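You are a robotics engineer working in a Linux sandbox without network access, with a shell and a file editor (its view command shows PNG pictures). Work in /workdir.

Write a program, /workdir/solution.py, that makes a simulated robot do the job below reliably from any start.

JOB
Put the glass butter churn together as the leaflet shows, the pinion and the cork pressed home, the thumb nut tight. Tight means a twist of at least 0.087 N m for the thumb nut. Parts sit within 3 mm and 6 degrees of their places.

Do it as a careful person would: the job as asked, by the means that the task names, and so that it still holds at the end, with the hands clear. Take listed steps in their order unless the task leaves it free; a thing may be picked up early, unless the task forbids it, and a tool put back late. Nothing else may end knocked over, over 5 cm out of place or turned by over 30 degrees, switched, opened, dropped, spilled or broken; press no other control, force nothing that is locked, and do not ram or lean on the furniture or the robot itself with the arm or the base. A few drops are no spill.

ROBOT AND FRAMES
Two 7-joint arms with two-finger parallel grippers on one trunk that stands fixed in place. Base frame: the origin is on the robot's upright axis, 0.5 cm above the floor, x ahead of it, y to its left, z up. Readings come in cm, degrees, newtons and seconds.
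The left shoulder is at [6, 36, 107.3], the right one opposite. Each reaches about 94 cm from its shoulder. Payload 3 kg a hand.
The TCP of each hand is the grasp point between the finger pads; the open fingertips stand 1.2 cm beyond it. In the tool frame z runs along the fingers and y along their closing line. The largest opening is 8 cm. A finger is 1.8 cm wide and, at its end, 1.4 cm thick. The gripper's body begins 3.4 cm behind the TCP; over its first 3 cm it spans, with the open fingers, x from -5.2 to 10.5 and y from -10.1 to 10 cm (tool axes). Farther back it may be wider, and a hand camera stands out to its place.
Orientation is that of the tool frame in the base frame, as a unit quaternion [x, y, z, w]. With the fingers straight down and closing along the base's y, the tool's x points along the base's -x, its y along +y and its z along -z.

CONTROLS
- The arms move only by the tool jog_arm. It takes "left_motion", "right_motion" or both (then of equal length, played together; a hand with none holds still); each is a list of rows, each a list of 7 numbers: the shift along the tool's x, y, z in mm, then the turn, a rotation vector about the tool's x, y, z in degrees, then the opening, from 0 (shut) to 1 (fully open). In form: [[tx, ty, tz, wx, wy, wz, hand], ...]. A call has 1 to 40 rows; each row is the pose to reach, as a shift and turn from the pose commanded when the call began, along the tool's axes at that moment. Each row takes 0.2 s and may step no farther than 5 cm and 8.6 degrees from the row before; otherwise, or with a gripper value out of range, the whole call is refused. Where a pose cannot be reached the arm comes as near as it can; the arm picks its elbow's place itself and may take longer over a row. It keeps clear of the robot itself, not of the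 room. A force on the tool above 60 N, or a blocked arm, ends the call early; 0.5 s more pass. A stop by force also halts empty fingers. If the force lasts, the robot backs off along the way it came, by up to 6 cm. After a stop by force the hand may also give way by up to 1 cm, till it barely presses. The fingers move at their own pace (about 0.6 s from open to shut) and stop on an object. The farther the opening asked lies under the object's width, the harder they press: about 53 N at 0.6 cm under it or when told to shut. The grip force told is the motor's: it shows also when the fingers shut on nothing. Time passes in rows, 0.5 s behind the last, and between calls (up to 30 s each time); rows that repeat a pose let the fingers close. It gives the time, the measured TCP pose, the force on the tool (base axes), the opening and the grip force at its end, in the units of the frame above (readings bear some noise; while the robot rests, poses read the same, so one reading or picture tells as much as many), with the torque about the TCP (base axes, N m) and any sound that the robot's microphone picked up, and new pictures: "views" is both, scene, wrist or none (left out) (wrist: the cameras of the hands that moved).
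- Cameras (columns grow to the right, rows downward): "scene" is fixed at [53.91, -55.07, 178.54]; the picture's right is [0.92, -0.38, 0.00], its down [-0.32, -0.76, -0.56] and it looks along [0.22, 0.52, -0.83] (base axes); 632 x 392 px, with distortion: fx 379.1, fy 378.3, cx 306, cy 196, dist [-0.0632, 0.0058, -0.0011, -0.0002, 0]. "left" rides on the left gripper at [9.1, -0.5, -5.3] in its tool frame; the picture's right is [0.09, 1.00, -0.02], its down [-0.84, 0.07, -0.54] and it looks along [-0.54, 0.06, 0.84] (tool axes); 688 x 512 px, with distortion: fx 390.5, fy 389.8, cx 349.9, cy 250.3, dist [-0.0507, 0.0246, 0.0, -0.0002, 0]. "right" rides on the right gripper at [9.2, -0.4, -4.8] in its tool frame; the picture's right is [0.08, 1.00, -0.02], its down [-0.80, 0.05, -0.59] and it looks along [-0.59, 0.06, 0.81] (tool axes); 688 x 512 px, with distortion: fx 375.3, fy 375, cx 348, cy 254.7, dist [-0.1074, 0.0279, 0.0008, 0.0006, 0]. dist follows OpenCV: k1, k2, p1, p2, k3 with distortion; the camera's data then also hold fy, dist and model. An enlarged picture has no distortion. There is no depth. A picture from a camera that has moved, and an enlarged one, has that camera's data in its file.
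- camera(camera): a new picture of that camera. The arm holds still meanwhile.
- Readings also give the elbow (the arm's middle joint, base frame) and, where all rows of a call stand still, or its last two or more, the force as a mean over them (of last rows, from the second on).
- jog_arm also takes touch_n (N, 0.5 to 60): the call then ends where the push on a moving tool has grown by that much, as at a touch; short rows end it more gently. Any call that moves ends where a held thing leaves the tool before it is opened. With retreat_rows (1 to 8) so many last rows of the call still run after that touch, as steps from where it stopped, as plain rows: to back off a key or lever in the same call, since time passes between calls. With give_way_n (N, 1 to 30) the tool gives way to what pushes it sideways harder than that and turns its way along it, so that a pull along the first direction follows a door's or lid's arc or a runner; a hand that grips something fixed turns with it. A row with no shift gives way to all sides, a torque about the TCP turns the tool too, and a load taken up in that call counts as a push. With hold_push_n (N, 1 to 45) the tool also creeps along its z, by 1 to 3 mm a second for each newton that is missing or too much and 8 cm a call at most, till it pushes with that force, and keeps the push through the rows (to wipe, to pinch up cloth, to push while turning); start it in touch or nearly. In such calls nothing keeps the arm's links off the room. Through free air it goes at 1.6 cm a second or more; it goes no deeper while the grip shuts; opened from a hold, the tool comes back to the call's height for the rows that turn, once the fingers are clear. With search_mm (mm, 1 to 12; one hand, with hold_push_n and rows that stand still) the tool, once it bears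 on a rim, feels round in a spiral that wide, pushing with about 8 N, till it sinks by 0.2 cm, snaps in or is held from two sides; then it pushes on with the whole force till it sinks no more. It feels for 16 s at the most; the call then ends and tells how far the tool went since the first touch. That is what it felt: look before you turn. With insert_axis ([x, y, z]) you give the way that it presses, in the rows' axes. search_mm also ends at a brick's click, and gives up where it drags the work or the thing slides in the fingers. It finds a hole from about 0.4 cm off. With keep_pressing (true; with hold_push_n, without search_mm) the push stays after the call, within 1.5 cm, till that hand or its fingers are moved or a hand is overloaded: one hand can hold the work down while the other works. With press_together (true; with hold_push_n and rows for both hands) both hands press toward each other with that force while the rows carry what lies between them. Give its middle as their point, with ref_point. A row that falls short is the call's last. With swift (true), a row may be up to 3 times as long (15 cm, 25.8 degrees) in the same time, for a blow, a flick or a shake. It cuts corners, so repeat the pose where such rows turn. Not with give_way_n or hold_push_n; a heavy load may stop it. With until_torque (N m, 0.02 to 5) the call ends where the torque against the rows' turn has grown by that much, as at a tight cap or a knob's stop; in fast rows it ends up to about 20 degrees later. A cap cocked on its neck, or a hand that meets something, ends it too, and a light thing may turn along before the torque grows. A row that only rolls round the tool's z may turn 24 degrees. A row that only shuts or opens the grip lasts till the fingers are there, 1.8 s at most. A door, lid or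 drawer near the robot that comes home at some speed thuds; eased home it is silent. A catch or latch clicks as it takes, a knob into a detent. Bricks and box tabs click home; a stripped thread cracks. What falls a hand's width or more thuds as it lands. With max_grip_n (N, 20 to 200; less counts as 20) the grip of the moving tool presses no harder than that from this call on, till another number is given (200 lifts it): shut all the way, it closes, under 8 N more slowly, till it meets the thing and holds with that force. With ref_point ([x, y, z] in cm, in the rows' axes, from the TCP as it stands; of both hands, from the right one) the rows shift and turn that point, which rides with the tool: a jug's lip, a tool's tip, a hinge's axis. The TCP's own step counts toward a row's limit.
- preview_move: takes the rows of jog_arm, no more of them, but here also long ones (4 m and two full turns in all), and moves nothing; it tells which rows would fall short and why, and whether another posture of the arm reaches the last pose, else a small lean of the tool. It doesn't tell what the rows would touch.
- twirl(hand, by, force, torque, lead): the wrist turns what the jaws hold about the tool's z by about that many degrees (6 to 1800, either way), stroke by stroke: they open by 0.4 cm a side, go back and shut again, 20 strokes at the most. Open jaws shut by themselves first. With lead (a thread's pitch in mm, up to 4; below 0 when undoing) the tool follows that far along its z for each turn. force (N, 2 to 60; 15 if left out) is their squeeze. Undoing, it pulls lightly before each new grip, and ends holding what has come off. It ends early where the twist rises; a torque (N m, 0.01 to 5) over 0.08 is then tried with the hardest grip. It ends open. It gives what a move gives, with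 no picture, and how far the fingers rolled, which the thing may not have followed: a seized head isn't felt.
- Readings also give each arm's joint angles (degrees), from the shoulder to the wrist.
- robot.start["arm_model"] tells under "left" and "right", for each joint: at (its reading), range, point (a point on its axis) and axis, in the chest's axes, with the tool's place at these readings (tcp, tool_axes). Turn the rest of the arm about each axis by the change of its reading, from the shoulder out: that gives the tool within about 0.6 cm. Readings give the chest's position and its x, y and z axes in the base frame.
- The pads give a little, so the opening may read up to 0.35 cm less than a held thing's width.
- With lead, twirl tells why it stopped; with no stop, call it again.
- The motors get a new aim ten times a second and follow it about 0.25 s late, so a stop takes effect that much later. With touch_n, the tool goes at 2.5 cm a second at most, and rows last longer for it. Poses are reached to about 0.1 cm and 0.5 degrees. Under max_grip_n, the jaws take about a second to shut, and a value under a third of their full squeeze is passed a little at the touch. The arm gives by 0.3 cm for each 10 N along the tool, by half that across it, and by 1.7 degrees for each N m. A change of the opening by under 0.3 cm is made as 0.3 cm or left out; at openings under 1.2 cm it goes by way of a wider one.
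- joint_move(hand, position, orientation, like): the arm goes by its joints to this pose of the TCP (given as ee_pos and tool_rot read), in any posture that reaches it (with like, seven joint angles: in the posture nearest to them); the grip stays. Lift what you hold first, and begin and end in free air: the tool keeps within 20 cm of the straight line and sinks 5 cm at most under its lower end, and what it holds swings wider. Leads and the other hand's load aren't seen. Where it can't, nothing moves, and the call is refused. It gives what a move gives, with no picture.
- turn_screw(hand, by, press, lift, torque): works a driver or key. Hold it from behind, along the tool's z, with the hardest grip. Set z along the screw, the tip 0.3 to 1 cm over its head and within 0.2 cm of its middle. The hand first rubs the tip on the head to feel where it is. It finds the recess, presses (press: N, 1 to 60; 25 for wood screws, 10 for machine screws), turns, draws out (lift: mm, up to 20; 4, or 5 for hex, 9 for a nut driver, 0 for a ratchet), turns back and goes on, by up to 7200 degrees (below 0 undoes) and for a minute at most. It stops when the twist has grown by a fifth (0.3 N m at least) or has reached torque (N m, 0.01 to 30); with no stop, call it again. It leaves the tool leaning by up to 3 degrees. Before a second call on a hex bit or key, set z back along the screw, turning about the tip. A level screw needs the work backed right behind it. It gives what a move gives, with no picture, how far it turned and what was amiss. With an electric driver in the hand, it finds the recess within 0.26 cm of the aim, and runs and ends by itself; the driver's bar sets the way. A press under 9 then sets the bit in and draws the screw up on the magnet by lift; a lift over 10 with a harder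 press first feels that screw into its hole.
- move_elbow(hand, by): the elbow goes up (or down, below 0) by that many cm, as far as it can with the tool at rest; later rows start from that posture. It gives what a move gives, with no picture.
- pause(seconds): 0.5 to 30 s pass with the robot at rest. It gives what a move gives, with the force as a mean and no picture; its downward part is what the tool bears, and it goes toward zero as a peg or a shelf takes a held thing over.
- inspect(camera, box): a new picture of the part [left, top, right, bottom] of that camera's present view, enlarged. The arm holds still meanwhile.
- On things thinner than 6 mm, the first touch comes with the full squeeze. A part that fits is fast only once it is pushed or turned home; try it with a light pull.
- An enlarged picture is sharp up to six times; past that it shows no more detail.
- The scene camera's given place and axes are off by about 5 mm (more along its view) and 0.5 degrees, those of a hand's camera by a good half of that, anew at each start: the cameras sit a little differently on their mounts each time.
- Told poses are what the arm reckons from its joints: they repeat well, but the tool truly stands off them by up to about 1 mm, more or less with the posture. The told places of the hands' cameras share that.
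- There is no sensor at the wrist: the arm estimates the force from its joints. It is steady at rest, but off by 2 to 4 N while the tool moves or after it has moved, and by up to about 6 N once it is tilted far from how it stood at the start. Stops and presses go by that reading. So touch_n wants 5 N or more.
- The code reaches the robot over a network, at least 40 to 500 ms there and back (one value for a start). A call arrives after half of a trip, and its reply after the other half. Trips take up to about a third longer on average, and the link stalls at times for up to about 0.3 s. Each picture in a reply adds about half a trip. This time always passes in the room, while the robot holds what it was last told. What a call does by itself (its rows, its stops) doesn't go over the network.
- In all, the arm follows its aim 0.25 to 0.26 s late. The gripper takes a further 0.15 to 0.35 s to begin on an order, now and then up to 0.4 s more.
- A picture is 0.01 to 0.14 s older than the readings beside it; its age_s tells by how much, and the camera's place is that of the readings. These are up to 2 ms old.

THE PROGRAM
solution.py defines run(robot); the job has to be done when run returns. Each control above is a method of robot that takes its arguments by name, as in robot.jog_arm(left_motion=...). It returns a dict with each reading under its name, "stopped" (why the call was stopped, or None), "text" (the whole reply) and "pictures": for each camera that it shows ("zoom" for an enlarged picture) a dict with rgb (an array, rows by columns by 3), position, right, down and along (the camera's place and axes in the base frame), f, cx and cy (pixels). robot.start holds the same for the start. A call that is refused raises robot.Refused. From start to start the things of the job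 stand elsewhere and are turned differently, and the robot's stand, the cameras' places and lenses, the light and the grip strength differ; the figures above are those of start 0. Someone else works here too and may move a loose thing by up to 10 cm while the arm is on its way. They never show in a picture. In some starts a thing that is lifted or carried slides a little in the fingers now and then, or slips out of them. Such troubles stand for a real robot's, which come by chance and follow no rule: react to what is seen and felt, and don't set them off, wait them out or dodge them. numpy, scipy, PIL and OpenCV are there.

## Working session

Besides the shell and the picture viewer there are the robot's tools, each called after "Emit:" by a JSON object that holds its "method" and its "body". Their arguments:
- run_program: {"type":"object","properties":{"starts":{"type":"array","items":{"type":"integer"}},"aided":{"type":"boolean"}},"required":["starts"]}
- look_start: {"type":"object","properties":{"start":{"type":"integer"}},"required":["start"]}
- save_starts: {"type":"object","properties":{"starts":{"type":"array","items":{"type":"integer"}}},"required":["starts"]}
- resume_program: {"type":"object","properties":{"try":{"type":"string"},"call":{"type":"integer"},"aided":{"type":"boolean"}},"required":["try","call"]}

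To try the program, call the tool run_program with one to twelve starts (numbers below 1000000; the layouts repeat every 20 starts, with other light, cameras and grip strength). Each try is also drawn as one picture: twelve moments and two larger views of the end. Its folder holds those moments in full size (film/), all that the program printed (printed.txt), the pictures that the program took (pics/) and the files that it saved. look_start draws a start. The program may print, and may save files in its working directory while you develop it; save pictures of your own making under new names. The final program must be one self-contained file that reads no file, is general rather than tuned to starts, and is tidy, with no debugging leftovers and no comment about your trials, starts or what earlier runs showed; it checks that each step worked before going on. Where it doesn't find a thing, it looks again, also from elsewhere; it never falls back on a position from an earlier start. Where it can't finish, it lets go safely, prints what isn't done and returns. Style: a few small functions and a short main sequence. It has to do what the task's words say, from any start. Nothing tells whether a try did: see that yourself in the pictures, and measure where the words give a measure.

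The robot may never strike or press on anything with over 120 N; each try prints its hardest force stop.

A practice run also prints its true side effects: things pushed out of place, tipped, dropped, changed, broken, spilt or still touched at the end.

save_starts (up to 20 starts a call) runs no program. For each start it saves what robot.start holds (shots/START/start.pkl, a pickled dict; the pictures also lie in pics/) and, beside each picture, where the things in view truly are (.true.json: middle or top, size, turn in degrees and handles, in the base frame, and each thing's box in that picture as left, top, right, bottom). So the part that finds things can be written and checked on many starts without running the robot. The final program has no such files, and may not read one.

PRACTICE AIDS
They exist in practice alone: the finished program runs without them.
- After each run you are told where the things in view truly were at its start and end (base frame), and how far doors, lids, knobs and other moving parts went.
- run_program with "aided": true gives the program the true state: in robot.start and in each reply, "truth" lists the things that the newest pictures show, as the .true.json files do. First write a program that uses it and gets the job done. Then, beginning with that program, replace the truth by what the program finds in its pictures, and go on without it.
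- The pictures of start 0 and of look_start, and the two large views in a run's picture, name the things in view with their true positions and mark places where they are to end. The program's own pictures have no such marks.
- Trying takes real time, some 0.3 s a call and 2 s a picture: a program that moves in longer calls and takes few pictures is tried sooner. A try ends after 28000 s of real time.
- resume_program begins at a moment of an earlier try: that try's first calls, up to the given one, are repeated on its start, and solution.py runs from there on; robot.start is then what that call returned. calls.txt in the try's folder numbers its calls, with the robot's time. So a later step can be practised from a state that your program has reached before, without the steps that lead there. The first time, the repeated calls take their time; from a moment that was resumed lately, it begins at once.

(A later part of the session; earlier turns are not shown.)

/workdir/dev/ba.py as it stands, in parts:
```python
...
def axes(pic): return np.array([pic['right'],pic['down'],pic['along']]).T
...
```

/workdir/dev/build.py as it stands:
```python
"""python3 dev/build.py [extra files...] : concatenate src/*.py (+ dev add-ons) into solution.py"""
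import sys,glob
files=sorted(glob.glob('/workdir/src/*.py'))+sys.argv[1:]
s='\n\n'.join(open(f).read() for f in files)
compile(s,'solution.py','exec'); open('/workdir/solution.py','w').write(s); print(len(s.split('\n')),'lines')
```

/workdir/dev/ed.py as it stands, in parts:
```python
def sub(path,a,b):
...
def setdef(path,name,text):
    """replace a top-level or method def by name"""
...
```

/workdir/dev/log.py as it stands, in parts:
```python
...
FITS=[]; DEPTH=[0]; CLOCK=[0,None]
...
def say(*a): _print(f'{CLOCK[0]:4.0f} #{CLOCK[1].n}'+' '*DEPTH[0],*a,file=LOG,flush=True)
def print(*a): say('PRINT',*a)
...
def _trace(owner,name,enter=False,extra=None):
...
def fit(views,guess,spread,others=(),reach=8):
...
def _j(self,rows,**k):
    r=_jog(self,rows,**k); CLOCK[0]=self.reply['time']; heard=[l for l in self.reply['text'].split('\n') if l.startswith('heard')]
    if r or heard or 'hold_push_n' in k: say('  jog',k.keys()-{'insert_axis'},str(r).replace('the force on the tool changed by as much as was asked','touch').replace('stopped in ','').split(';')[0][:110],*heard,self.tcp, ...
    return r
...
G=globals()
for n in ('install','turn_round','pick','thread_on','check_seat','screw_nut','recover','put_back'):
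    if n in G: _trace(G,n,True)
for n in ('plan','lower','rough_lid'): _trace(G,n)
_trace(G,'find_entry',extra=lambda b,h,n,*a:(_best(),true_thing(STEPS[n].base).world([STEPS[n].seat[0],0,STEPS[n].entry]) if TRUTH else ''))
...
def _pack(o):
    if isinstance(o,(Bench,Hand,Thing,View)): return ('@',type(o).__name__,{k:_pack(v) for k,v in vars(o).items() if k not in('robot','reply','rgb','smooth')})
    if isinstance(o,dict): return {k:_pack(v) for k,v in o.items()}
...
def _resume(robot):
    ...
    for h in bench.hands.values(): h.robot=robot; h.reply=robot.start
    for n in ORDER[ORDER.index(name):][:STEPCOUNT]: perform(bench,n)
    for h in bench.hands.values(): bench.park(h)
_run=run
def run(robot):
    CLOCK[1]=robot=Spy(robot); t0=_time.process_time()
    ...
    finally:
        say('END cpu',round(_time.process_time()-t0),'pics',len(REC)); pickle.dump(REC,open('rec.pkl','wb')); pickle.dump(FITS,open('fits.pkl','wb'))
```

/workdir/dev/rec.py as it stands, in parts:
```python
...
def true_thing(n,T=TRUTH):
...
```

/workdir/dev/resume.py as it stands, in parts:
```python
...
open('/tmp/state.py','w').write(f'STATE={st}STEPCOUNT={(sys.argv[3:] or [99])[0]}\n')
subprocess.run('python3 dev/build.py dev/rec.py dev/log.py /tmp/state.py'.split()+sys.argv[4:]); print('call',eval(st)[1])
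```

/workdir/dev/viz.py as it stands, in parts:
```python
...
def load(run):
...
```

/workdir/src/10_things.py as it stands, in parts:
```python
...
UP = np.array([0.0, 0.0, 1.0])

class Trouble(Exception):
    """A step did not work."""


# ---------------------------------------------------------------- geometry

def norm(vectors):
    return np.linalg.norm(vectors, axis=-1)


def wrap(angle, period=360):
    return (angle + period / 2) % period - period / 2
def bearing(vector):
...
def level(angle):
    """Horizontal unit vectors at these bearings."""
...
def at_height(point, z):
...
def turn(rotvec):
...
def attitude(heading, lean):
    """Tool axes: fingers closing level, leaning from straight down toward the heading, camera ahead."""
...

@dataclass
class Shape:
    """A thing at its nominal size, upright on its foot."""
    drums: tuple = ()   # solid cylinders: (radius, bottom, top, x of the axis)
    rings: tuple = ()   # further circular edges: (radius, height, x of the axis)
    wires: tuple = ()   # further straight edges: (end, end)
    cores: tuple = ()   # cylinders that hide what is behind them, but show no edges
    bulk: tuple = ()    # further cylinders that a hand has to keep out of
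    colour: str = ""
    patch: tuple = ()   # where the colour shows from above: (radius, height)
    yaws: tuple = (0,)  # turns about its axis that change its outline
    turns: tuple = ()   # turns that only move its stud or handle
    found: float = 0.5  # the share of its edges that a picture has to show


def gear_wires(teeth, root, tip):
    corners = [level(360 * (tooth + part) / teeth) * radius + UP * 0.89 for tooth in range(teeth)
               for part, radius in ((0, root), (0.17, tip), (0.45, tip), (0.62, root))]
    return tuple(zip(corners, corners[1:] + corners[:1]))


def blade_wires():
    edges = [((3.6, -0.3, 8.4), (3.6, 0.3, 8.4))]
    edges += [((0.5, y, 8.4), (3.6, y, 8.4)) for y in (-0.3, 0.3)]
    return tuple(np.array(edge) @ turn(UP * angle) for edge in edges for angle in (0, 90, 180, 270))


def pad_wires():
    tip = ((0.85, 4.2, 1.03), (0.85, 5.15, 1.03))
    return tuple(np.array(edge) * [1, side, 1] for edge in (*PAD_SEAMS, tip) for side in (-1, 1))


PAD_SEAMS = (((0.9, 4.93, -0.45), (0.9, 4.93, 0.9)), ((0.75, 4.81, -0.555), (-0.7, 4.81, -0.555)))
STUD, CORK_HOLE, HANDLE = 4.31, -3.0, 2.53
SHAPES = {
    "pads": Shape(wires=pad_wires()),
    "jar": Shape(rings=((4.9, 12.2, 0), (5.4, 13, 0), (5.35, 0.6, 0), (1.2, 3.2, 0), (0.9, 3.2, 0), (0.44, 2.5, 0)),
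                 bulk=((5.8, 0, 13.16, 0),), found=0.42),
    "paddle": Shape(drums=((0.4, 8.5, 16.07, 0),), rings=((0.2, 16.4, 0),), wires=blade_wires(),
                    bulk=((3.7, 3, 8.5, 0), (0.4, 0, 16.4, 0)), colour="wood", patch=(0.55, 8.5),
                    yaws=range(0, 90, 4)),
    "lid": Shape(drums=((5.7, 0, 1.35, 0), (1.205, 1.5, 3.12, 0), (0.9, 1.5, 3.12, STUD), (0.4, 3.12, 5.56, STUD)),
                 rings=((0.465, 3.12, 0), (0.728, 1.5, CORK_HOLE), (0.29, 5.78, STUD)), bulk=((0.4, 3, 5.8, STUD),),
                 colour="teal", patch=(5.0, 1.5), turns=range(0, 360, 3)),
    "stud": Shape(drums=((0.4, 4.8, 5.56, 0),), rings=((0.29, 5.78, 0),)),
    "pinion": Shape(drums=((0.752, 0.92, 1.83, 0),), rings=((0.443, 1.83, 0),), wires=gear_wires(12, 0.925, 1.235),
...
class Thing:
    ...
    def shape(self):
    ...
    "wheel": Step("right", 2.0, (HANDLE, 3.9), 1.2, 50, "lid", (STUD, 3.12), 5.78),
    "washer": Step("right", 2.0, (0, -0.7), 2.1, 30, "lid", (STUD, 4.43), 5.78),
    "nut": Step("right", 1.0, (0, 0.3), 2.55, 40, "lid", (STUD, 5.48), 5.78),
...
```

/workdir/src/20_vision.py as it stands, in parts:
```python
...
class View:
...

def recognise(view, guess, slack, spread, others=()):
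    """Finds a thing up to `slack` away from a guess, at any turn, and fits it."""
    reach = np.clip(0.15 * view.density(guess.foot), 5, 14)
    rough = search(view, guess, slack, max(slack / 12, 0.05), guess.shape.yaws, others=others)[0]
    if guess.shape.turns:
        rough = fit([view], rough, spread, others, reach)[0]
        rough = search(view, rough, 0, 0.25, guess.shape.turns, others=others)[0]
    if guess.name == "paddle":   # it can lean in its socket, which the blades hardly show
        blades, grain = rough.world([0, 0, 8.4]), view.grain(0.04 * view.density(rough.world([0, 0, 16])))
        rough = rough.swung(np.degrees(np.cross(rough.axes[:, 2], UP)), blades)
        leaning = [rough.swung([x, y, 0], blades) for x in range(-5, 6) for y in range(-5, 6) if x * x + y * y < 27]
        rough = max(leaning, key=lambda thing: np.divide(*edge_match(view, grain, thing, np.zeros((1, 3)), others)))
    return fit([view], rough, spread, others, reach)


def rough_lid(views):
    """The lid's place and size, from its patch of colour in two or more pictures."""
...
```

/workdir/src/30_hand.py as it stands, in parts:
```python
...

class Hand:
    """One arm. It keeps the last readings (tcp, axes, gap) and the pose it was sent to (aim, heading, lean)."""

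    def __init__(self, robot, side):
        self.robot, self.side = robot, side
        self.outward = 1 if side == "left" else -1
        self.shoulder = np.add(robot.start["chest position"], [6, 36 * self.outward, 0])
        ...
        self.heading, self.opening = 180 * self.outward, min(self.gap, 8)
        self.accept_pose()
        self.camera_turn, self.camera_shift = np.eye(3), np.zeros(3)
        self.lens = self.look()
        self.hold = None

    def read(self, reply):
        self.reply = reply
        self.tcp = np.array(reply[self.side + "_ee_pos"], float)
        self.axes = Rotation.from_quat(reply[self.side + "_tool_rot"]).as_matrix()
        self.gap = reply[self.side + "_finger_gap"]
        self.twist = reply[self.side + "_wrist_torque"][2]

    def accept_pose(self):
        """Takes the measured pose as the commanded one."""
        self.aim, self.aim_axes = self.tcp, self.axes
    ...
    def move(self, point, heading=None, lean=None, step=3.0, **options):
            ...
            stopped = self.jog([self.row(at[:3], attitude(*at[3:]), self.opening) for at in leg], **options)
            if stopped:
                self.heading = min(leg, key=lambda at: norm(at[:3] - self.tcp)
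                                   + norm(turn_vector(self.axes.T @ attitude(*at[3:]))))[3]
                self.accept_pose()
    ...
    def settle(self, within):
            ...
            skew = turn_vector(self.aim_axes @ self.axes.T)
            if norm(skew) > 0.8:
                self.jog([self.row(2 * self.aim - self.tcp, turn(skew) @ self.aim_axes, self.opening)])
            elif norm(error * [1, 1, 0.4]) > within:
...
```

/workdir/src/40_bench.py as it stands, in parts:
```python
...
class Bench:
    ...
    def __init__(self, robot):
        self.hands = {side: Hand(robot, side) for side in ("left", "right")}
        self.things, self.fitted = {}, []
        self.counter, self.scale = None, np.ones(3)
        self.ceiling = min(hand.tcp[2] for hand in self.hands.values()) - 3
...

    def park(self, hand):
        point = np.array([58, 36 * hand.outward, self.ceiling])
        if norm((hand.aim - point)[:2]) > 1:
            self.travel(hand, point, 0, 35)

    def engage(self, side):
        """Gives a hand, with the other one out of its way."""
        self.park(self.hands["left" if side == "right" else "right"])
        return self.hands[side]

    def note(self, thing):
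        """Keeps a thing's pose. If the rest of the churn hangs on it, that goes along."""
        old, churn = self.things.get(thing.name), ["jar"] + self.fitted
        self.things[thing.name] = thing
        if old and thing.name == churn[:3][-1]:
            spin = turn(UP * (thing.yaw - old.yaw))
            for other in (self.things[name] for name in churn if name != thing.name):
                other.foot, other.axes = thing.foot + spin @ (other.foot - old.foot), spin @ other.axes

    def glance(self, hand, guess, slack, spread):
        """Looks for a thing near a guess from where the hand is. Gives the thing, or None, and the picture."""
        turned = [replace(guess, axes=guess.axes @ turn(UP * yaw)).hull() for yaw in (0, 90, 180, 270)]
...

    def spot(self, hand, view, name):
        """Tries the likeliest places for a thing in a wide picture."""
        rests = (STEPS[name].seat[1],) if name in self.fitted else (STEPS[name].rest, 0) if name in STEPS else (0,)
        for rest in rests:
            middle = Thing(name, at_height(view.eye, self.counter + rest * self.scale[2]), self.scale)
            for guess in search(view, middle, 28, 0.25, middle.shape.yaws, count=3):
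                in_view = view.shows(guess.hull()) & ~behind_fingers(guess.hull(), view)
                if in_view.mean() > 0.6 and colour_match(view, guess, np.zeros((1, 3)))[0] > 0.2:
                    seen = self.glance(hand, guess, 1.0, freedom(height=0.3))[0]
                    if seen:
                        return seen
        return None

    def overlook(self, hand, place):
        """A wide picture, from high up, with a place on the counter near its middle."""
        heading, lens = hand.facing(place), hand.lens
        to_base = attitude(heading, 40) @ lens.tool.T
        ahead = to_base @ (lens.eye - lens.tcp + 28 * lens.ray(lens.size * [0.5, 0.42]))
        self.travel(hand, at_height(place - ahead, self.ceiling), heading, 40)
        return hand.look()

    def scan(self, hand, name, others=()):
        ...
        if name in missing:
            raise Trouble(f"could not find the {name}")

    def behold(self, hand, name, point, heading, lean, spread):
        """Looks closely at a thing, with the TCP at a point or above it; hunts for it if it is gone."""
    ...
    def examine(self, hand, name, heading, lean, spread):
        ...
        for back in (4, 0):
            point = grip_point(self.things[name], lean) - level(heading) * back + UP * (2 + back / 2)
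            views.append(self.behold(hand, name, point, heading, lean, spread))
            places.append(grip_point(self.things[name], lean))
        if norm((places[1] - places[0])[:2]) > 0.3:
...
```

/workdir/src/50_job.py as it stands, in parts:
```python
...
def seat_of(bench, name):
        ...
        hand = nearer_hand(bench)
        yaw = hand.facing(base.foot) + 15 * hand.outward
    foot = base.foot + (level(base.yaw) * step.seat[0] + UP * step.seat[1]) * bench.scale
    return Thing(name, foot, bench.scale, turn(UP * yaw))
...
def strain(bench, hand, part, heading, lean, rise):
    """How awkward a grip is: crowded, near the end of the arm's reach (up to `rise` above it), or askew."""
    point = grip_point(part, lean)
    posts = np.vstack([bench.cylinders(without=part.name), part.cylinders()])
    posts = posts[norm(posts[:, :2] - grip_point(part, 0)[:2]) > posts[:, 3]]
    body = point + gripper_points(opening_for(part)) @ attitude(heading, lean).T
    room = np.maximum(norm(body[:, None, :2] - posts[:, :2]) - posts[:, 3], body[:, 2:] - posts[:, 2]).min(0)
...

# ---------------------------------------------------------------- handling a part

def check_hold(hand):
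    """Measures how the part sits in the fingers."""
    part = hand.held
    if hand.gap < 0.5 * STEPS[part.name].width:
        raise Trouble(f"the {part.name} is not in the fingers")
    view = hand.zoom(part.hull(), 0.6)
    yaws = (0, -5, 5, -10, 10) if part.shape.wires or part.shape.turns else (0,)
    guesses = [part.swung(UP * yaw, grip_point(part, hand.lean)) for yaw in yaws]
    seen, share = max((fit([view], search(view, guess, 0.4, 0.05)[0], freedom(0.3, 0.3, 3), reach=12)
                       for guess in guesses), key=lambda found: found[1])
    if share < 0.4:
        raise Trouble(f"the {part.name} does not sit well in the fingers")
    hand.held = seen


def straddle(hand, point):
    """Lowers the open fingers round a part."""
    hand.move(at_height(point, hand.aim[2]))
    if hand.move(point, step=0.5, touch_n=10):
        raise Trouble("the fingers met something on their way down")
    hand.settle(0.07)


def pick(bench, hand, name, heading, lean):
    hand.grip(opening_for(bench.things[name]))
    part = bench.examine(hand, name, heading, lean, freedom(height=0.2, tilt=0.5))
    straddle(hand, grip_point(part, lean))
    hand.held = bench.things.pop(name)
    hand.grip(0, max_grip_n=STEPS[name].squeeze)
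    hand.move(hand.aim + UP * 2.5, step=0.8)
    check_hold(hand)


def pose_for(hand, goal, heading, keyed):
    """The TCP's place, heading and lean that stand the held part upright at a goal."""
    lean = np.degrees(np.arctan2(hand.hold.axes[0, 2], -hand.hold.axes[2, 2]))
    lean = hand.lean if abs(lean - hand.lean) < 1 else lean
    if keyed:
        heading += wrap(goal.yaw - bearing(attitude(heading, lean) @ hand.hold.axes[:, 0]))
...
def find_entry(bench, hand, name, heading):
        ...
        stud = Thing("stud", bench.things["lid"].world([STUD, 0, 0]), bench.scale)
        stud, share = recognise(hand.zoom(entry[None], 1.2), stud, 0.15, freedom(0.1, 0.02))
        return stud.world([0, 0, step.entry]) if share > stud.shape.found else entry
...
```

View /tmp/a.png

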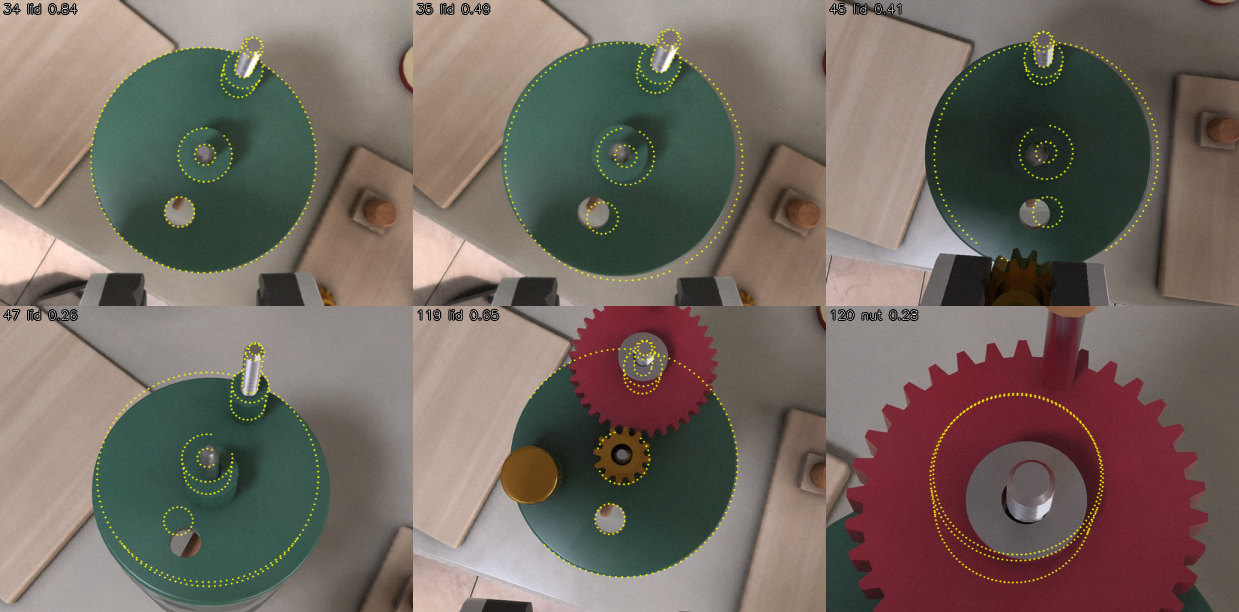

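```bash
cd /workdir && cat > /tmp/e.py <<'E'
exec(open('/workdir/dev/ed.py').read())
# ---- things
sub('t','''class Trouble(Exception):
    """A step did not work."""
''','''class Trouble(Exception):
    """A step did not work, perhaps because a thing is missing, and can be tried again."""

    def __init__(self, message, missing=None):
        super().__init__(message)
        self.missing = missing


class Impasse(Exception):
    """The job cannot go on."""
''')
sub('t','''    found: float = 0.5 ''','''    plain: str = ""     # a simpler shape to find it by at first
    found: float = 0.5 ''')
sub('t','''                    yaws=range(0, 90, 4)),
''','''                    yaws=range(0, 90, 4), plain="blades"),
    "blades": Shape(wires=blade_wires(), yaws=range(0, 90, 3)),
''')
sub('t','''turns=range(0, 360, 3)),
''','''turns=range(0, 360, 3), plain="rim"),
    "rim": Shape(drums=((5.7, 0, 1.35, 0), (1.205, 1.5, 3.12, 0))),
    "hole": Shape(rings=((0.728, 0, 0),), found=0.7),
''')
sub('t','''"stud": Shape(drums=((0.4, 4.8, 5.56, 0),), rings=((0.29, 5.78, 0),)),''','''"stud": Shape(drums=((0.4, -1.0, -0.22, 0),), rings=((0.29, 0, 0),), found=0.4),''')
s=open('/workdir/src/10_things.py').read()
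s=s[:s.index('@dataclass\nclass Step')]+'''@dataclass
class Step:
    """How a part is taken and where it goes. Heights on the part and on its base are nominal."""
    side: str           # the hand that fits it
    rest: float         # the height of its foot over the counter as it is laid out
    grip: tuple         # x of the gripped axis, and the height that the fingertips come down to
    width: float        # the width there
    squeeze: float      # newtons
    base: str           # what it goes on
    seat: tuple         # x and height of its foot on the base
    entry: float        # the height on the base at which it has to be threaded on
    guide: str          # the thing by which that place is found
    mark: str = ""      # the shape that shows right at that place
    back: float = 0     # how far the fingers keep back from the part's axis
    pressed: bool = False


STEPS = {
    "paddle": Step("left", 1.0, (0, 14.0), 0.8, 40, "jar", (0, 1.0), 3.25, "jar"),
    "lid": Step("left", 1.0, (0, 1.75), 2.4, 60, "jar", (0, 12.15), 17.4, "paddle"),
    "pinion": Step("right", 1.0, (0, 0.3), 2.0, 60, "lid", (0, 3.25), 5.25, "lid", pressed=True),
    "wheel": Step("right", 2.0, (HANDLE, 3.9), 1.2, 50, "lid", (STUD, 3.12), 5.78, "lid", "stud"),
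    "washer": Step("right", 2.0, (0, -0.6), 2.1, 30, "lid", (STUD, 4.43), 5.78, "wheel", "stud"),
    "nut": Step("right", 1.0, (0, 0.3), 2.55, 40, "lid", (STUD, 5.48), 5.78, "wheel", "stud"),
    "cork": Step("right", 1.2, (0, 1.05), 2.2, 60, "lid", (CORK_HOLE, 0.9), 1.5, "pinion", "hole", 0.5, True),
}


def grip_point(part, heading, lean):
    """Where the TCP goes to take a part."""
    step = STEPS[part.name]
    depth = 1.1 * np.cos(np.radians(lean)) + 0.9 * np.sin(np.radians(lean))
    return part.world([step.grip[0], 0, step.grip[1] + depth / part.scale[2]]) - level(heading) * step.back
'''
s=s.replace("(0, -0.6), 2.1","(0, -0.7), 2.1")
open('/workdir/src/10_things.py','w').write(s)
# ---- vision
setdef('v','recognise','''
def recognise(view, guess, slack, spread, others=()):
    """Finds a thing up to `slack` away from a guess, at any turn, and fits it."""
    reach = np.clip(0.15 * view.density(guess.foot), 5, 14)
    plain = replace(guess, name=guess.shape.plain or guess.name)
    rough = search(view, plain, slack, max(slack / 12, 0.05), plain.shape.yaws, others=others)[0]
    if guess.shape.turns:
        rough = replace(fit([view], rough, spread, others, reach)[0], name=guess.name)
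        rough = search(view, rough, 0, 0.25, guess.shape.turns, others=others)[0]
    if guess.name == "paddle":   # it can lean in its socket, which the blades hardly show
        blades, grain = rough.world([0, 0, 8.4]), view.grain(0.04 * view.density(rough.world([0, 0, 16])))
        rough = replace(rough, name=guess.name).swung(np.degrees(np.cross(rough.axes[:, 2], UP)), blades)
        leaning = [rough.swung([x, y, 0], blades) for x in range(-5, 6) for y in range(-5, 6) if x * x + y * y < 27]
        rough = max(leaning, key=lambda thing: np.divide(*edge_match(view, grain, thing, np.zeros((1, 3)), others)))
    return fit([view], rough, spread, others, reach)
''')
# ---- hand
sub('h','''class Hand:
''','''POSTURE = [-110, 45, 115, 130, -55, 55, -145]   # elbow out, and every joint far from the ends of its range


class Hand:
''')
sub('h','''        self.robot, self.side = robot, side
''','''        self.robot, self.side, self.snaps = robot, side, 0
''')
sub('h','''        self.twist = reply[self.side + "_wrist_torque"][2]
''','''        self.snaps += any(line.startswith("heard") and "snap" in line for line in reply["text"].splitlines())
''')
sub('h','''            self.accept_pose()
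        return None
''','''            self.accept_pose()
        return None

    def rest_at(self, point):
        """Goes to a point in free air and takes an easy posture there."""
        orientation = Rotation.from_matrix(attitude(0, 35)).as_quat().tolist()
        try:
            self.read(self.robot.joint_move(hand=self.side, position=point.tolist(), orientation=orientation,
                                            like=POSTURE))
            self.heading = 0
            self.accept_pose()
        except self.robot.Refused:
            self.move(point, 0, 35)
''')
sub('h','''            if norm(skew) > 0.8:
''','''            if norm(skew) > 5 or norm(error) > 0.8:
                self.accept_pose()
                raise Trouble(f"the {self.side} hand does not get to its place")
            if norm(skew) > 0.8:
''')
sub('h','''        self.hold = None

''','''        self.hold = self.origin = None

''')
# ---- bench
sub('b','''        if stopped:
            raise Trouble(f"the {hand.side} hand was stopped on its way: {stopped}")
''','''        if stopped or norm(hand.tcp - end) > 2:
            raise Trouble(f"the {hand.side} hand did not arrive: {stopped or 'out of reach'}")
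''')
setdef('b','park','''
    def park(self, hand):
        point = np.array([58, 36 * hand.outward, self.ceiling])
        if norm((hand.aim - point)[:2]) > 1:
            if self.things:
                self.travel(hand, point, 0, 35)
            hand.rest_at(point)
''')
setdef('b','note','''
    def note(self, thing):
        """Keeps a thing's pose. If it belongs to the closed churn, the rest of that goes along."""
        if thing.name in self.fitted[1:]:
            old, axis = self.things[thing.name], self.things["lid"].foot
            spin = {"lid": thing.yaw - old.yaw, "wheel": bearing(thing.foot - axis) - bearing(old.foot - axis)}
            for name in ["jar"] + self.fitted:
                self.things[name] = self.things[name].swung(UP * spin.get(thing.name, 0), old.foot)
                self.things[name].foot += at_height(thing.foot - old.foot, 0)
        self.things[thing.name] = thing
''')
setdef('b','spot','''
    def spot(self, hand, view, name):
        """Tries the likeliest places for a thing in a wide picture."""
        heights = [self.things[name].foot[2]] if name in self.things else []
        for rest in () if name in self.fitted else (STEPS[name].rest, 1, 0) if name in STEPS else (0,):
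            if all(abs(self.counter + rest * self.scale[2] - height) > 0.4 for height in heights):
                heights.append(self.counter + rest * self.scale[2])
        for height in heights:
            middle = Thing(name, at_height(view.eye, height), self.scale)
            for guess in search(view, middle, 28, 0.25, middle.shape.yaws, count=3):
                in_view = view.shows(guess.hull()) & ~behind_fingers(guess.hull(), view)
                if in_view.mean() > 0.6 and colour_match(view, guess, np.zeros((1, 3)))[0] > 0.2:
                    seen = self.glance(hand, guess, 1.0, freedom(height=0.3))[0]
                    if seen:
                        return seen
        return None
''')
sub('b','''        self.travel(hand, at_height(place - ahead, self.ceiling), heading, 40)
''','''        point = at_height(place - ahead, self.ceiling)
        self.travel(hand, point + level(heading) * min(hand.spare_reach(point, heading, 40) - 2, 0), heading, 40)
''')
sub('b','''            raise Trouble(f"could not find the {name}")

    def behold''','''            raise Impasse(f"could not find the {name}")

    def behold''')
setdef('b','behold','''
    def behold(self, hand, name, point, heading, lean, spread, slack=1.0):
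        """Looks closely at a thing, with the TCP at a point or above it."""
        self.travel(hand, point, heading, lean)
        seen, view = self.glance(hand, self.things[name], slack, spread)
        if not seen:
            raise Trouble(f"the {name} is not where it was", missing=name)
        self.note(seen)
        return view
''')
sub('b','''            point = grip_point(self.things[name], lean) -''','''            point = grip_point(self.things[name], heading, lean) -''')
sub('b','''places.append(grip_point(self.things[name], lean))''','''places.append(grip_point(self.things[name], heading, lean))''')
setdef('b','survey','''
    def find_lid(self):
        """Calibrates the cameras and finds the lid, and so roughly the counter's height and the kit's size."""
        left, right = self.hands.values()
        for hand in (right, left):
            calibrated = hand.calibrate()
            self.park(hand)
            if not (calibrated or hand.calibrate()):
                raise Impasse(f"the {hand.side} camera does not see its fingers")
        views = []
        for x, y in STATIONS:
            views.append(self.overlook(left, np.array([x, y, 0])))
            lid = rough_lid(views[-3:])
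            lid = lid and self.glance(left, fit(views[-3:], lid, freedom(height=1, width=0.1))[0], 0.6,
                                      freedom(width=0.05, tallness=0.05))[0]
            if lid:
                return self.take_measure(lid)
        raise Impasse("could not find the lid")

    def survey(self):
        """Finds the jar, and measures the counter's height and the kit's size on the lid and the paddle."""
        left = self.hands["left"]
        if "paddle" not in self.things:
            self.find_lid()
            self.scan(left, "paddle", ["jar"])
        if "jar" not in self.things:
            self.scan(self.engage("right"), "jar")
        for name, spread in (("lid", freedom(height=0.5, width=0.01, tallness=0.05)),
                             ("paddle", freedom(height=0.03, tallness=0.03))):
            self.take_measure(self.examine(self.engage("left"), name, left.facing(self.things[name].foot), 35, spread))
''')
# ---- job
sub('j','''        yaw = hand.facing(base.foot) + 15 * hand.outward
''','''        yaw = hand.facing(base.foot) + (20 if hand.side == "left" else -5)
''')
sub('j','''    point = grip_point(part, lean)
    posts = np.vstack([bench.cylinders(without=part.name), part.cylinders()])
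    posts = posts[norm(posts[:, :2] - grip_point(part, 0)[:2]) > posts[:, 3]]
''','''    point = grip_point(part, heading, lean)
    posts = np.vstack([bench.cylinders(without=part.name), part.cylinders()])
    posts = posts[norm(posts[:, :2] - point[:2]) > posts[:, 3]]
''')
s=open('/workdir/src/50_job.py').read()
s=s[:s.index('# ---------------------------------------------------------------- handling a part')]+'''# ---------------------------------------------------------------- handling a part

def has_lost(hand):
    return hand.gap < 0.3 * STEPS[hand.hold.name].width


def check_hold(hand):
    """Measures how the part sits in the fingers."""
    part = hand.held
    if has_lost(hand):
        raise Trouble(f"the {part.name} is not in the fingers")
    yaws = (0, -5, 5, -10, 10) if part.shape.wires or part.shape.turns else (0,)
    fits = []
    for margin, tips in ((0.4, (0,)), (1.2, (-7, 7, -15, 15, -24, 24, -34, 34))):
        view = hand.zoom(part.hull(), 1.5 * margin)
        guesses = [part.swung(UP * yaw, hand.tcp).swung(hand.axes[:, 1] * tip, hand.tcp) for yaw in yaws for tip in tips]
        fits += [fit([view], search(view, guess, margin, margin / 8)[0], freedom(0.3, 0.3, 3), reach=12)
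                 for guess in guesses]
        seen, share = max(fits, key=lambda found: found[1])
        if share > 0.55:
            break
    if share > 0.4:
        hand.held = seen
    if share <= 0.4 or seen.tilt > 10:
        raise Trouble(f"the {part.name} does not sit well in the fingers")


def straddle(hand, point):
    """Lowers the open fingers round a part."""
    hand.move(at_height(point, hand.aim[2]))
    if hand.move(point, step=0.5, touch_n=10):
        raise Trouble("the fingers met something on their way down")
    hand.settle(0.07)


def pick(bench, hand, name, heading, lean):
    hand.grip(opening_for(bench.things[name]))
    part = bench.examine(hand, name, heading, lean, freedom(height=0.2, tilt=0.5))
    straddle(hand, grip_point(part, heading, lean))
    hand.held, hand.origin = bench.things.pop(name), (part, heading)
    hand.grip(0, max_grip_n=STEPS[name].squeeze)
    hand.move(hand.aim + UP * 2.5, step=0.8)
    check_hold(hand)


def pose_for(hand, goal, heading, keyed=False):
    """The TCP's place, heading and lean that stand the held part upright at a goal."""
    lean = np.clip(np.degrees(np.arctan2(hand.hold.axes[0, 2], -hand.hold.axes[2, 2])), -10, 55)
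    lean = hand.lean if abs(lean - hand.lean) < 1 else lean
    if keyed:
        heading += wrap(goal.yaw - bearing(attitude(heading, lean) @ hand.hold.axes[:, 0]))
    return goal.foot - attitude(heading, lean) @ hand.hold.foot, heading, lean


def lower(hand, height):
    """Lowers the held part till it bears on something. Gives how far above this height its foot stays."""
    for _ in range(2):
        hand.move(hand.aim - UP * (hand.held.foot[2] - height + 0.9), step=0.25, touch_n=7)
        if hand.held.foot[2] - height < 0.2 or has_lost(hand):
            break
    return hand.held.foot[2] - height


def release(bench, hand):
    part = hand.held
    hand.grip(opening_for(part))
    hand.accept_pose()
    hand.held = None
    bench.things[part.name] = part
    hand.move(hand.aim + UP * 2.5, step=1)


def put_down(bench, hand, goal, heading):
    bench.travel(hand, *pose_for(hand, replace(goal, foot=goal.foot + UP * 2.6), heading))
    hand.settle(0.07)
    lower(hand, goal.foot[2])
    release(bench, hand)


def turn_round(bench, hand, name, yaw):
    """Lifts a part with the hand upright and puts it down again, turned toward a yaw."""
    goal = replace(bench.things[name], axes=turn(UP * yaw))
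    _, lean, take, leave = plan(bench, hand, bench.things[name], goal, (0,), any_turn=False)
    pick(bench, hand, name, take, lean)
    put_down(bench, hand, hand.origin[0], leave)


def take_up(bench, hand, name):
    """Picks a part up so that it can be fitted. Gives the heading to fit it with."""
    leans, keyed = (35, 41, 47), bool(SHAPES[name].turns)
    for _ in range(3):
        part, seat = bench.things[name], seat_of(bench, name)
        least, _, best_take, best_leave = plan(bench, hand, replace(part, axes=seat.axes), seat, leans, any_turn=True)
        cost, lean, take, leave = plan(bench, hand, part, seat, leans, any_turn=not keyed)
        if cost < least + 1:
            break
        turn_round(bench, hand, name, seat.yaw + best_take - best_leave)
    pick(bench, hand, name, take, lean)
    return leave


# ---------------------------------------------------------------- fitting a part

def find_entry(bench, hand, name, heading):
    """Looks past the held part at the point where it has to be threaded on."""
    step, seat = STEPS[name], seat_of(bench, name)
    point, heading, lean = pose_for(hand, seat, heading, keyed=name == "wheel")
    back = 2.8 + hand.hold.cylinders()[:, 3].max()
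    point = point + UP * ((step.entry - step.seat[1]) * bench.scale[2] + 1.5) - level(heading) * back
    bench.behold(hand, step.guide, point, heading, lean, freedom(height=0.04, tilt=2 * (name == "lid")))
    if name == "lid":
        return bench.things["paddle"].world([0, 0, 16.4])
    entry = bench.things[step.base].world([step.seat[0], 0, step.entry])
    if not step.mark:
        return entry
    slack = 1.0 if name == "cork" else 0.2
    mark, share = recognise(hand.zoom(entry[None], 1 + slack), Thing(step.mark, entry, bench.scale), slack,
                            freedom(0.1, 0.02))
    if share < mark.shape.found:
        raise Trouble(f"the {step.mark} for the {name} does not show")
    return mark.foot


def thread_on(bench, hand, name, heading):
    """Brings the held part over its place and down onto it."""
    for trial in range(5):
        entry = find_entry(bench, hand, name, heading) + (trial > 1) * 0.1 * level(trial * 120)
        seat = seat_of(bench, name)
        above = replace(seat, foot=entry + UP * 0.5)
        bench.travel(hand, *pose_for(hand, above, heading, keyed=name == "wheel"))
        check_hold(hand)
        point, heading, lean = pose_for(hand, above, heading, keyed=name == "wheel")
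        hand.move(at_height(point, hand.aim[2]), heading, lean)
        if not hand.move(point, step=0.5, touch_n=10):
            hand.settle(0.035)
            if name == "lid" and not hand.move(hand.aim - UP * 2.8, step=0.25, touch_n=8):
                hand.move(hand.aim + at_height(seat.foot - entry, -1), step=0.3, touch_n=10)   # rights the paddle
            if -0.75 < lower(hand, seat.foot[2]) < (0.9 if STEPS[name].pressed else 0.65):
                return
        if has_lost(hand):
            raise Trouble(f"the {name} has left the fingers")
        hand.move(at_height(hand.aim, max(point[2], hand.aim[2]) + 0.5), step=0.5)
    raise Trouble(f"the {name} does not go on")


def press_home(hand, snaps):
    """Presses the held part till one more snap is heard, with the fingers set back a little each time."""
    for _ in range(3):
        hand.press(45)
        if hand.snaps > snaps:
            return True
        part = hand.held
        hand.grip(opening_for(part))
        hand.move(hand.aim + 0.25 * (UP - level(hand.heading)))
        hand.grip(0)
        hand.held = part
    return False


def is_seated(bench, name):
    part, seat = bench.things[name], seat_of(bench, name)
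    loose = 2 if name == "paddle" else 1   # it leans till the lid holds it
    return norm((part.foot - seat.foot)[:2]) < 0.6 * loose > abs(part.foot - seat.foot)[2] and part.tilt < 4 * loose


def install(bench, name):
    """Takes a part, fits it and looks whether it sits in its place."""
    hand = bench.engage(STEPS[name].side)
    unknown = [other for other in STEPS if other not in bench.things and STEPS[other].side == hand.side]
    if name in unknown:
        bench.scan(hand, name, unknown[1:])
    if not is_seated(bench, name):
        snaps = hand.snaps
        thread_on(bench, hand, name, take_up(bench, hand, name))
        home = not STEPS[name].pressed or press_home(hand, snaps)
        release(bench, hand)
        if not home:
            raise Impasse(f"the {name} does not snap home")
        point = hand.aim + UP * 2 - level(hand.heading) * 5
        bench.behold(hand, name, point, hand.heading, hand.lean, freedom(height=0.08, tilt=2))
        if not is_seated(bench, name):
            raise Trouble(f"the {name} does not sit in its place")
    bench.fitted.append(name)


# ---------------------------------------------------------------- the thumb nut

PITCH, NUT_HOME = 0.125, 4.75


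def behold_churn(bench, hand):
    """Finds how the churn stands by its two gears. Gives its yaw."""
    heading = hand.facing(bench.things["lid"].foot)
    point = bench.things["lid"].world([2, 0, 13]) - level(heading) * 5
    for name in ("pinion", "wheel"):
        bench.behold(hand, name, point, heading, 35, freedom(height=0.04), slack=1.6)
    return bench.things["lid"].yaw


def straddle_nut(bench, hand):
    """Puts the open fingers round the nut. Gives the point that they turn about."""
    hand.grip(opening_for(bench.things["nut"]))
    bench.behold(hand, "wheel", seat_of(bench, "nut").foot + UP * 4, bench.things["wheel"].yaw, 35, freedom())
    centre = at_height(bench.things["wheel"].foot, bench.things["lid"].world([0, 0, NUT_HOME + 0.45])[2] + 1.42)
    straddle(hand, centre)
    return centre


def churn_swing(bench, hand):
    """How far the churn has turned clockwise round the held nut since it was last seen."""
    wheel = bench.things["wheel"]
    seen = bench.glance(hand, wheel, 0.25, freedom(0.3, 0.05, 0.5))[0]
    if not seen or hand.gap < 0.7 * STEPS["nut"].width:
        raise Trouble("the nut is no longer between the fingers")
    swing = wrap(wheel.yaw - seen.yaw)
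    bench.note(bench.things["lid"].swung(-UP * swing, wheel.foot))
    return swing


def screw_nut(bench):
    """Runs the nut down in strokes that keep clear of the crank handle.

    The free churn starts to turn along when the nut seats. The nut is then turned on under a press that
    brakes the churn, and is tight when it drags the churn round against that brake too.
    """
    hand = bench.engage(nearer_hand(bench).side)
    yaw = behold_churn(bench, hand)
    centre, opening = straddle_nut(bench, hand), hand.opening
    half = min(np.degrees(np.arccos((1.62 / bench.scale[0] + 0.32) / HANDLE)), 37.5)
    thread = 360 * (STEPS["nut"].seat[1] - NUT_HOME) * bench.scale[2] / PITCH
    seated = tight = False
    while not tight and bench.screwed < 1.5 * thread:
        hand.move(centre, bench.things["wheel"].yaw + half, 35)
        hand.settle(0.12)
        hand.grip(0, max_grip_n=50)
        while not tight and (room := hand.heading - bench.things["wheel"].yaw + half) > (20 if seated else 10):
            angle = 20 if seated else room if bench.screwed < 0.8 * thread else room / np.ceil(room / 20)
            if seated:
                hand.press(25, -angle)
            else:
                hand.move(hand.aim - UP * PITCH * angle / 360, hand.heading - angle)
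            swing = churn_swing(bench, hand)
            bench.screwed += angle - swing
            tight, seated = seated and swing > 13, swing > 6
        hand.grip(opening)
    hand.move(hand.aim + UP * 3, step=1)
    if not tight:
        raise Impasse("the nut does not get tight")
    if wrap(yaw - behold_churn(bench, hand)) < 10 or bench.screwed < 0.7 * thread:
        raise Trouble("the nut is not tight yet")


# ---------------------------------------------------------------- the job

def recover(bench, missing):
    """Frees the hands, putting back what they hold, and looks for what is missing."""
    hand = bench.working
    if hand.hold and has_lost(hand):
        missing = hand.hold.name
        release(bench, hand)
    elif hand.hold:
        put_down(bench, hand, *hand.origin)
    else:
        let_go(bench)
    if missing:
        bench.scan(hand, missing)
    else:
        bench.park(hand)


def let_go(bench):
    """Opens the working hand where it is, after setting down what it holds, and lifts it clear."""
    hand = bench.working
    if hand.hold:
        lower(hand, bench.counter)
        release(bench, hand)
    elif hand.opening == 0:
        hand.grip(hand.gap + 1.2)
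        hand.move(hand.aim + UP * 3, step=1)


def perform(bench, step):
    """Does a step, and after trouble puts things right and does it again."""
    trouble = None
    for _ in range(7):
        try:
            if trouble:
                recover(bench, trouble.missing)
            return bench.survey() if step == "survey" else screw_nut(bench) if step == "screw" else install(bench, step)
        except Trouble as new_trouble:
            trouble = new_trouble
    raise Impasse(trouble)


ORDER = ("survey", "paddle", "lid", "pinion", "wheel", "washer", "nut", "screw", "cork")


def run(robot):
    bench = Bench(robot)
    for number, step in enumerate(ORDER):
        try:
            perform(bench, step)
        except (Impasse, robot.Refused) as reason:
            print(f"Stopped, because {reason}. Not done: {', '.join(ORDER[number:])}.")
            let_go(bench)
            break
    bench.park(bench.working)
'''
open('/workdir/src/50_job.py','w').write(s)
sub('b','''        self.things, self.fitted = {}, []
''','''        self.working = self.hands["left"]
        self.things, self.fitted, self.screwed = {}, [], 0
''')
sub('b','''        self.park(self.hands["left" if side == "right" else "right"])
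        return self.hands[side]
''','''        if self.working.side != side:
            self.park(self.working)
            self.working = self.hands[side]
        return self.working
''')
# ---- log
L='dev/log.py'
sub(L,"'tw',self.twist,","")
sub(L,"('install','turn_round','pick','thread_on','check_seat','screw_nut','recover','put_back')","('install','turn_round','pick','thread_on','screw_nut','recover','put_down','stand_up')")
sub(L,"for n in ('plan','lower','rough_lid'): _trace(G,n)","""for n in ('plan','lower','rough_lid','press_home','behold_churn'): _trace(G,n)
_trace(G,'is_seated',extra=lambda b,n:f'SEAT {n} {b.things[n].foot-seat_of(b,n).foot} {b.things[n].tilt:.1f}' if norm(b.things[n].foot-seat_of(b,n).foot)<3 else '')
_trace(G,'churn_swing',extra=lambda b,h:f"screwed {b.screwed:.0f} tw {h.reply[h.side+'_wrist_torque'][2] if h.side+'_wrist_torque' in h.reply else ''} gap {h.gap}")
_trace(Hand,'rest_at',extra=lambda h,p:f"{h.tcp} {h.reply[h.side+'_joint angles']} {h.reply['stopped']}")
_ti=Trouble.__init__
def _t(s,m,missing=None): _ti(s,m,missing); say('PRINT trouble:',m[:90])
Trouble.__init__=_t
_recognise=recognise; RECOG=[]
def recognise(view,guess,slack,spread,others=()):
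    r=_recognise(view,guess,slack,spread,others); RECOG.append((view.index,dict(vars(guess)),slack,spread,[dict(vars(o)) for o in others],dict(vars(r[0])),r[1])); return r""")
sub(L,"pickle.dump(FITS,open('fits.pkl','wb'))","pickle.dump(FITS,open('fits.pkl','wb')); pickle.dump(RECOG,open('recog.pkl','wb'))")
sub(L,"    for n in ORDER[ORDER.index(name):][:STEPCOUNT]: perform(bench,n)\n    for h in bench.hands.values(): bench.park(h)","    bench.working=bench.hands[bench.working.side]\n    for n in ORDER[ORDER.index(name):][:STEPCOUNT]: perform(bench,n)\n    bench.park(bench.working)")
sub(L,"if k not in('robot','reply','rgb','smooth')","if k not in('robot','reply','rgb','smooth','origin')")
sub(L,"        say('END cpu'","        if TRUTH: robot.camera(camera='scene'); _final()\n        say('END cpu'")
sub(L,"_run=run\n","""def _final():
    j=true_thing('jar'); l=true_thing('lid'); o=[]
    for n,s in STEPS.items():
        b=j if s.base=='jar' else l; t=true_thing(n); d=t.foot-b.world([s.seat[0],0,NUT_HOME if n=='nut' else s.seat[1]])
        o.append(f"{n[:3]} {norm(d[:2]):.1f}/{d[2]:+.1f}/{TRUTH[n]['tilt']}")
    say('FINAL',*o)
_run=run
""")
E
python3 /tmp/e.py && python3 dev/build.py dev/rec.py dev/log.py
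cat > dev/sum.sh <<'E'
for r in runs/$1*; do echo "== ${r#runs/} $(grep END $r/log.txt | tr -s ' ') $(grep -o 'FINAL.*' $r/log.txt)"; grep -E 'PRINT|CRASH|left the tool|crack|thud' $r/log.txt | tr -s ' ' | cut -c1-130 | head -${2:-5}; done
E
python3 -c "
import pickle
s=pickle.load(open('/workdir/shots/0/start.pkl','rb')); print(s.keys())"
```

```text
1293 lines
dict_keys(['stopped', 'text', 'time', 'left_ee_pos', 'left_tool_rot', 'left_wrist_force', 'left_wrist_torque', 'left_finger_gap', 'left_grip_force', 'left_joint angles', 'left_elbow', 'right_ee_pos', 'right_tool_rot', 'right_wrist_force', 'right_wrist_torque', 'right_finger_gap', 'right_grip_force', 'right_joint angles', 'right_elbow', 'chest position', 'chest axes', 'pictures', 'arm_model'])
```

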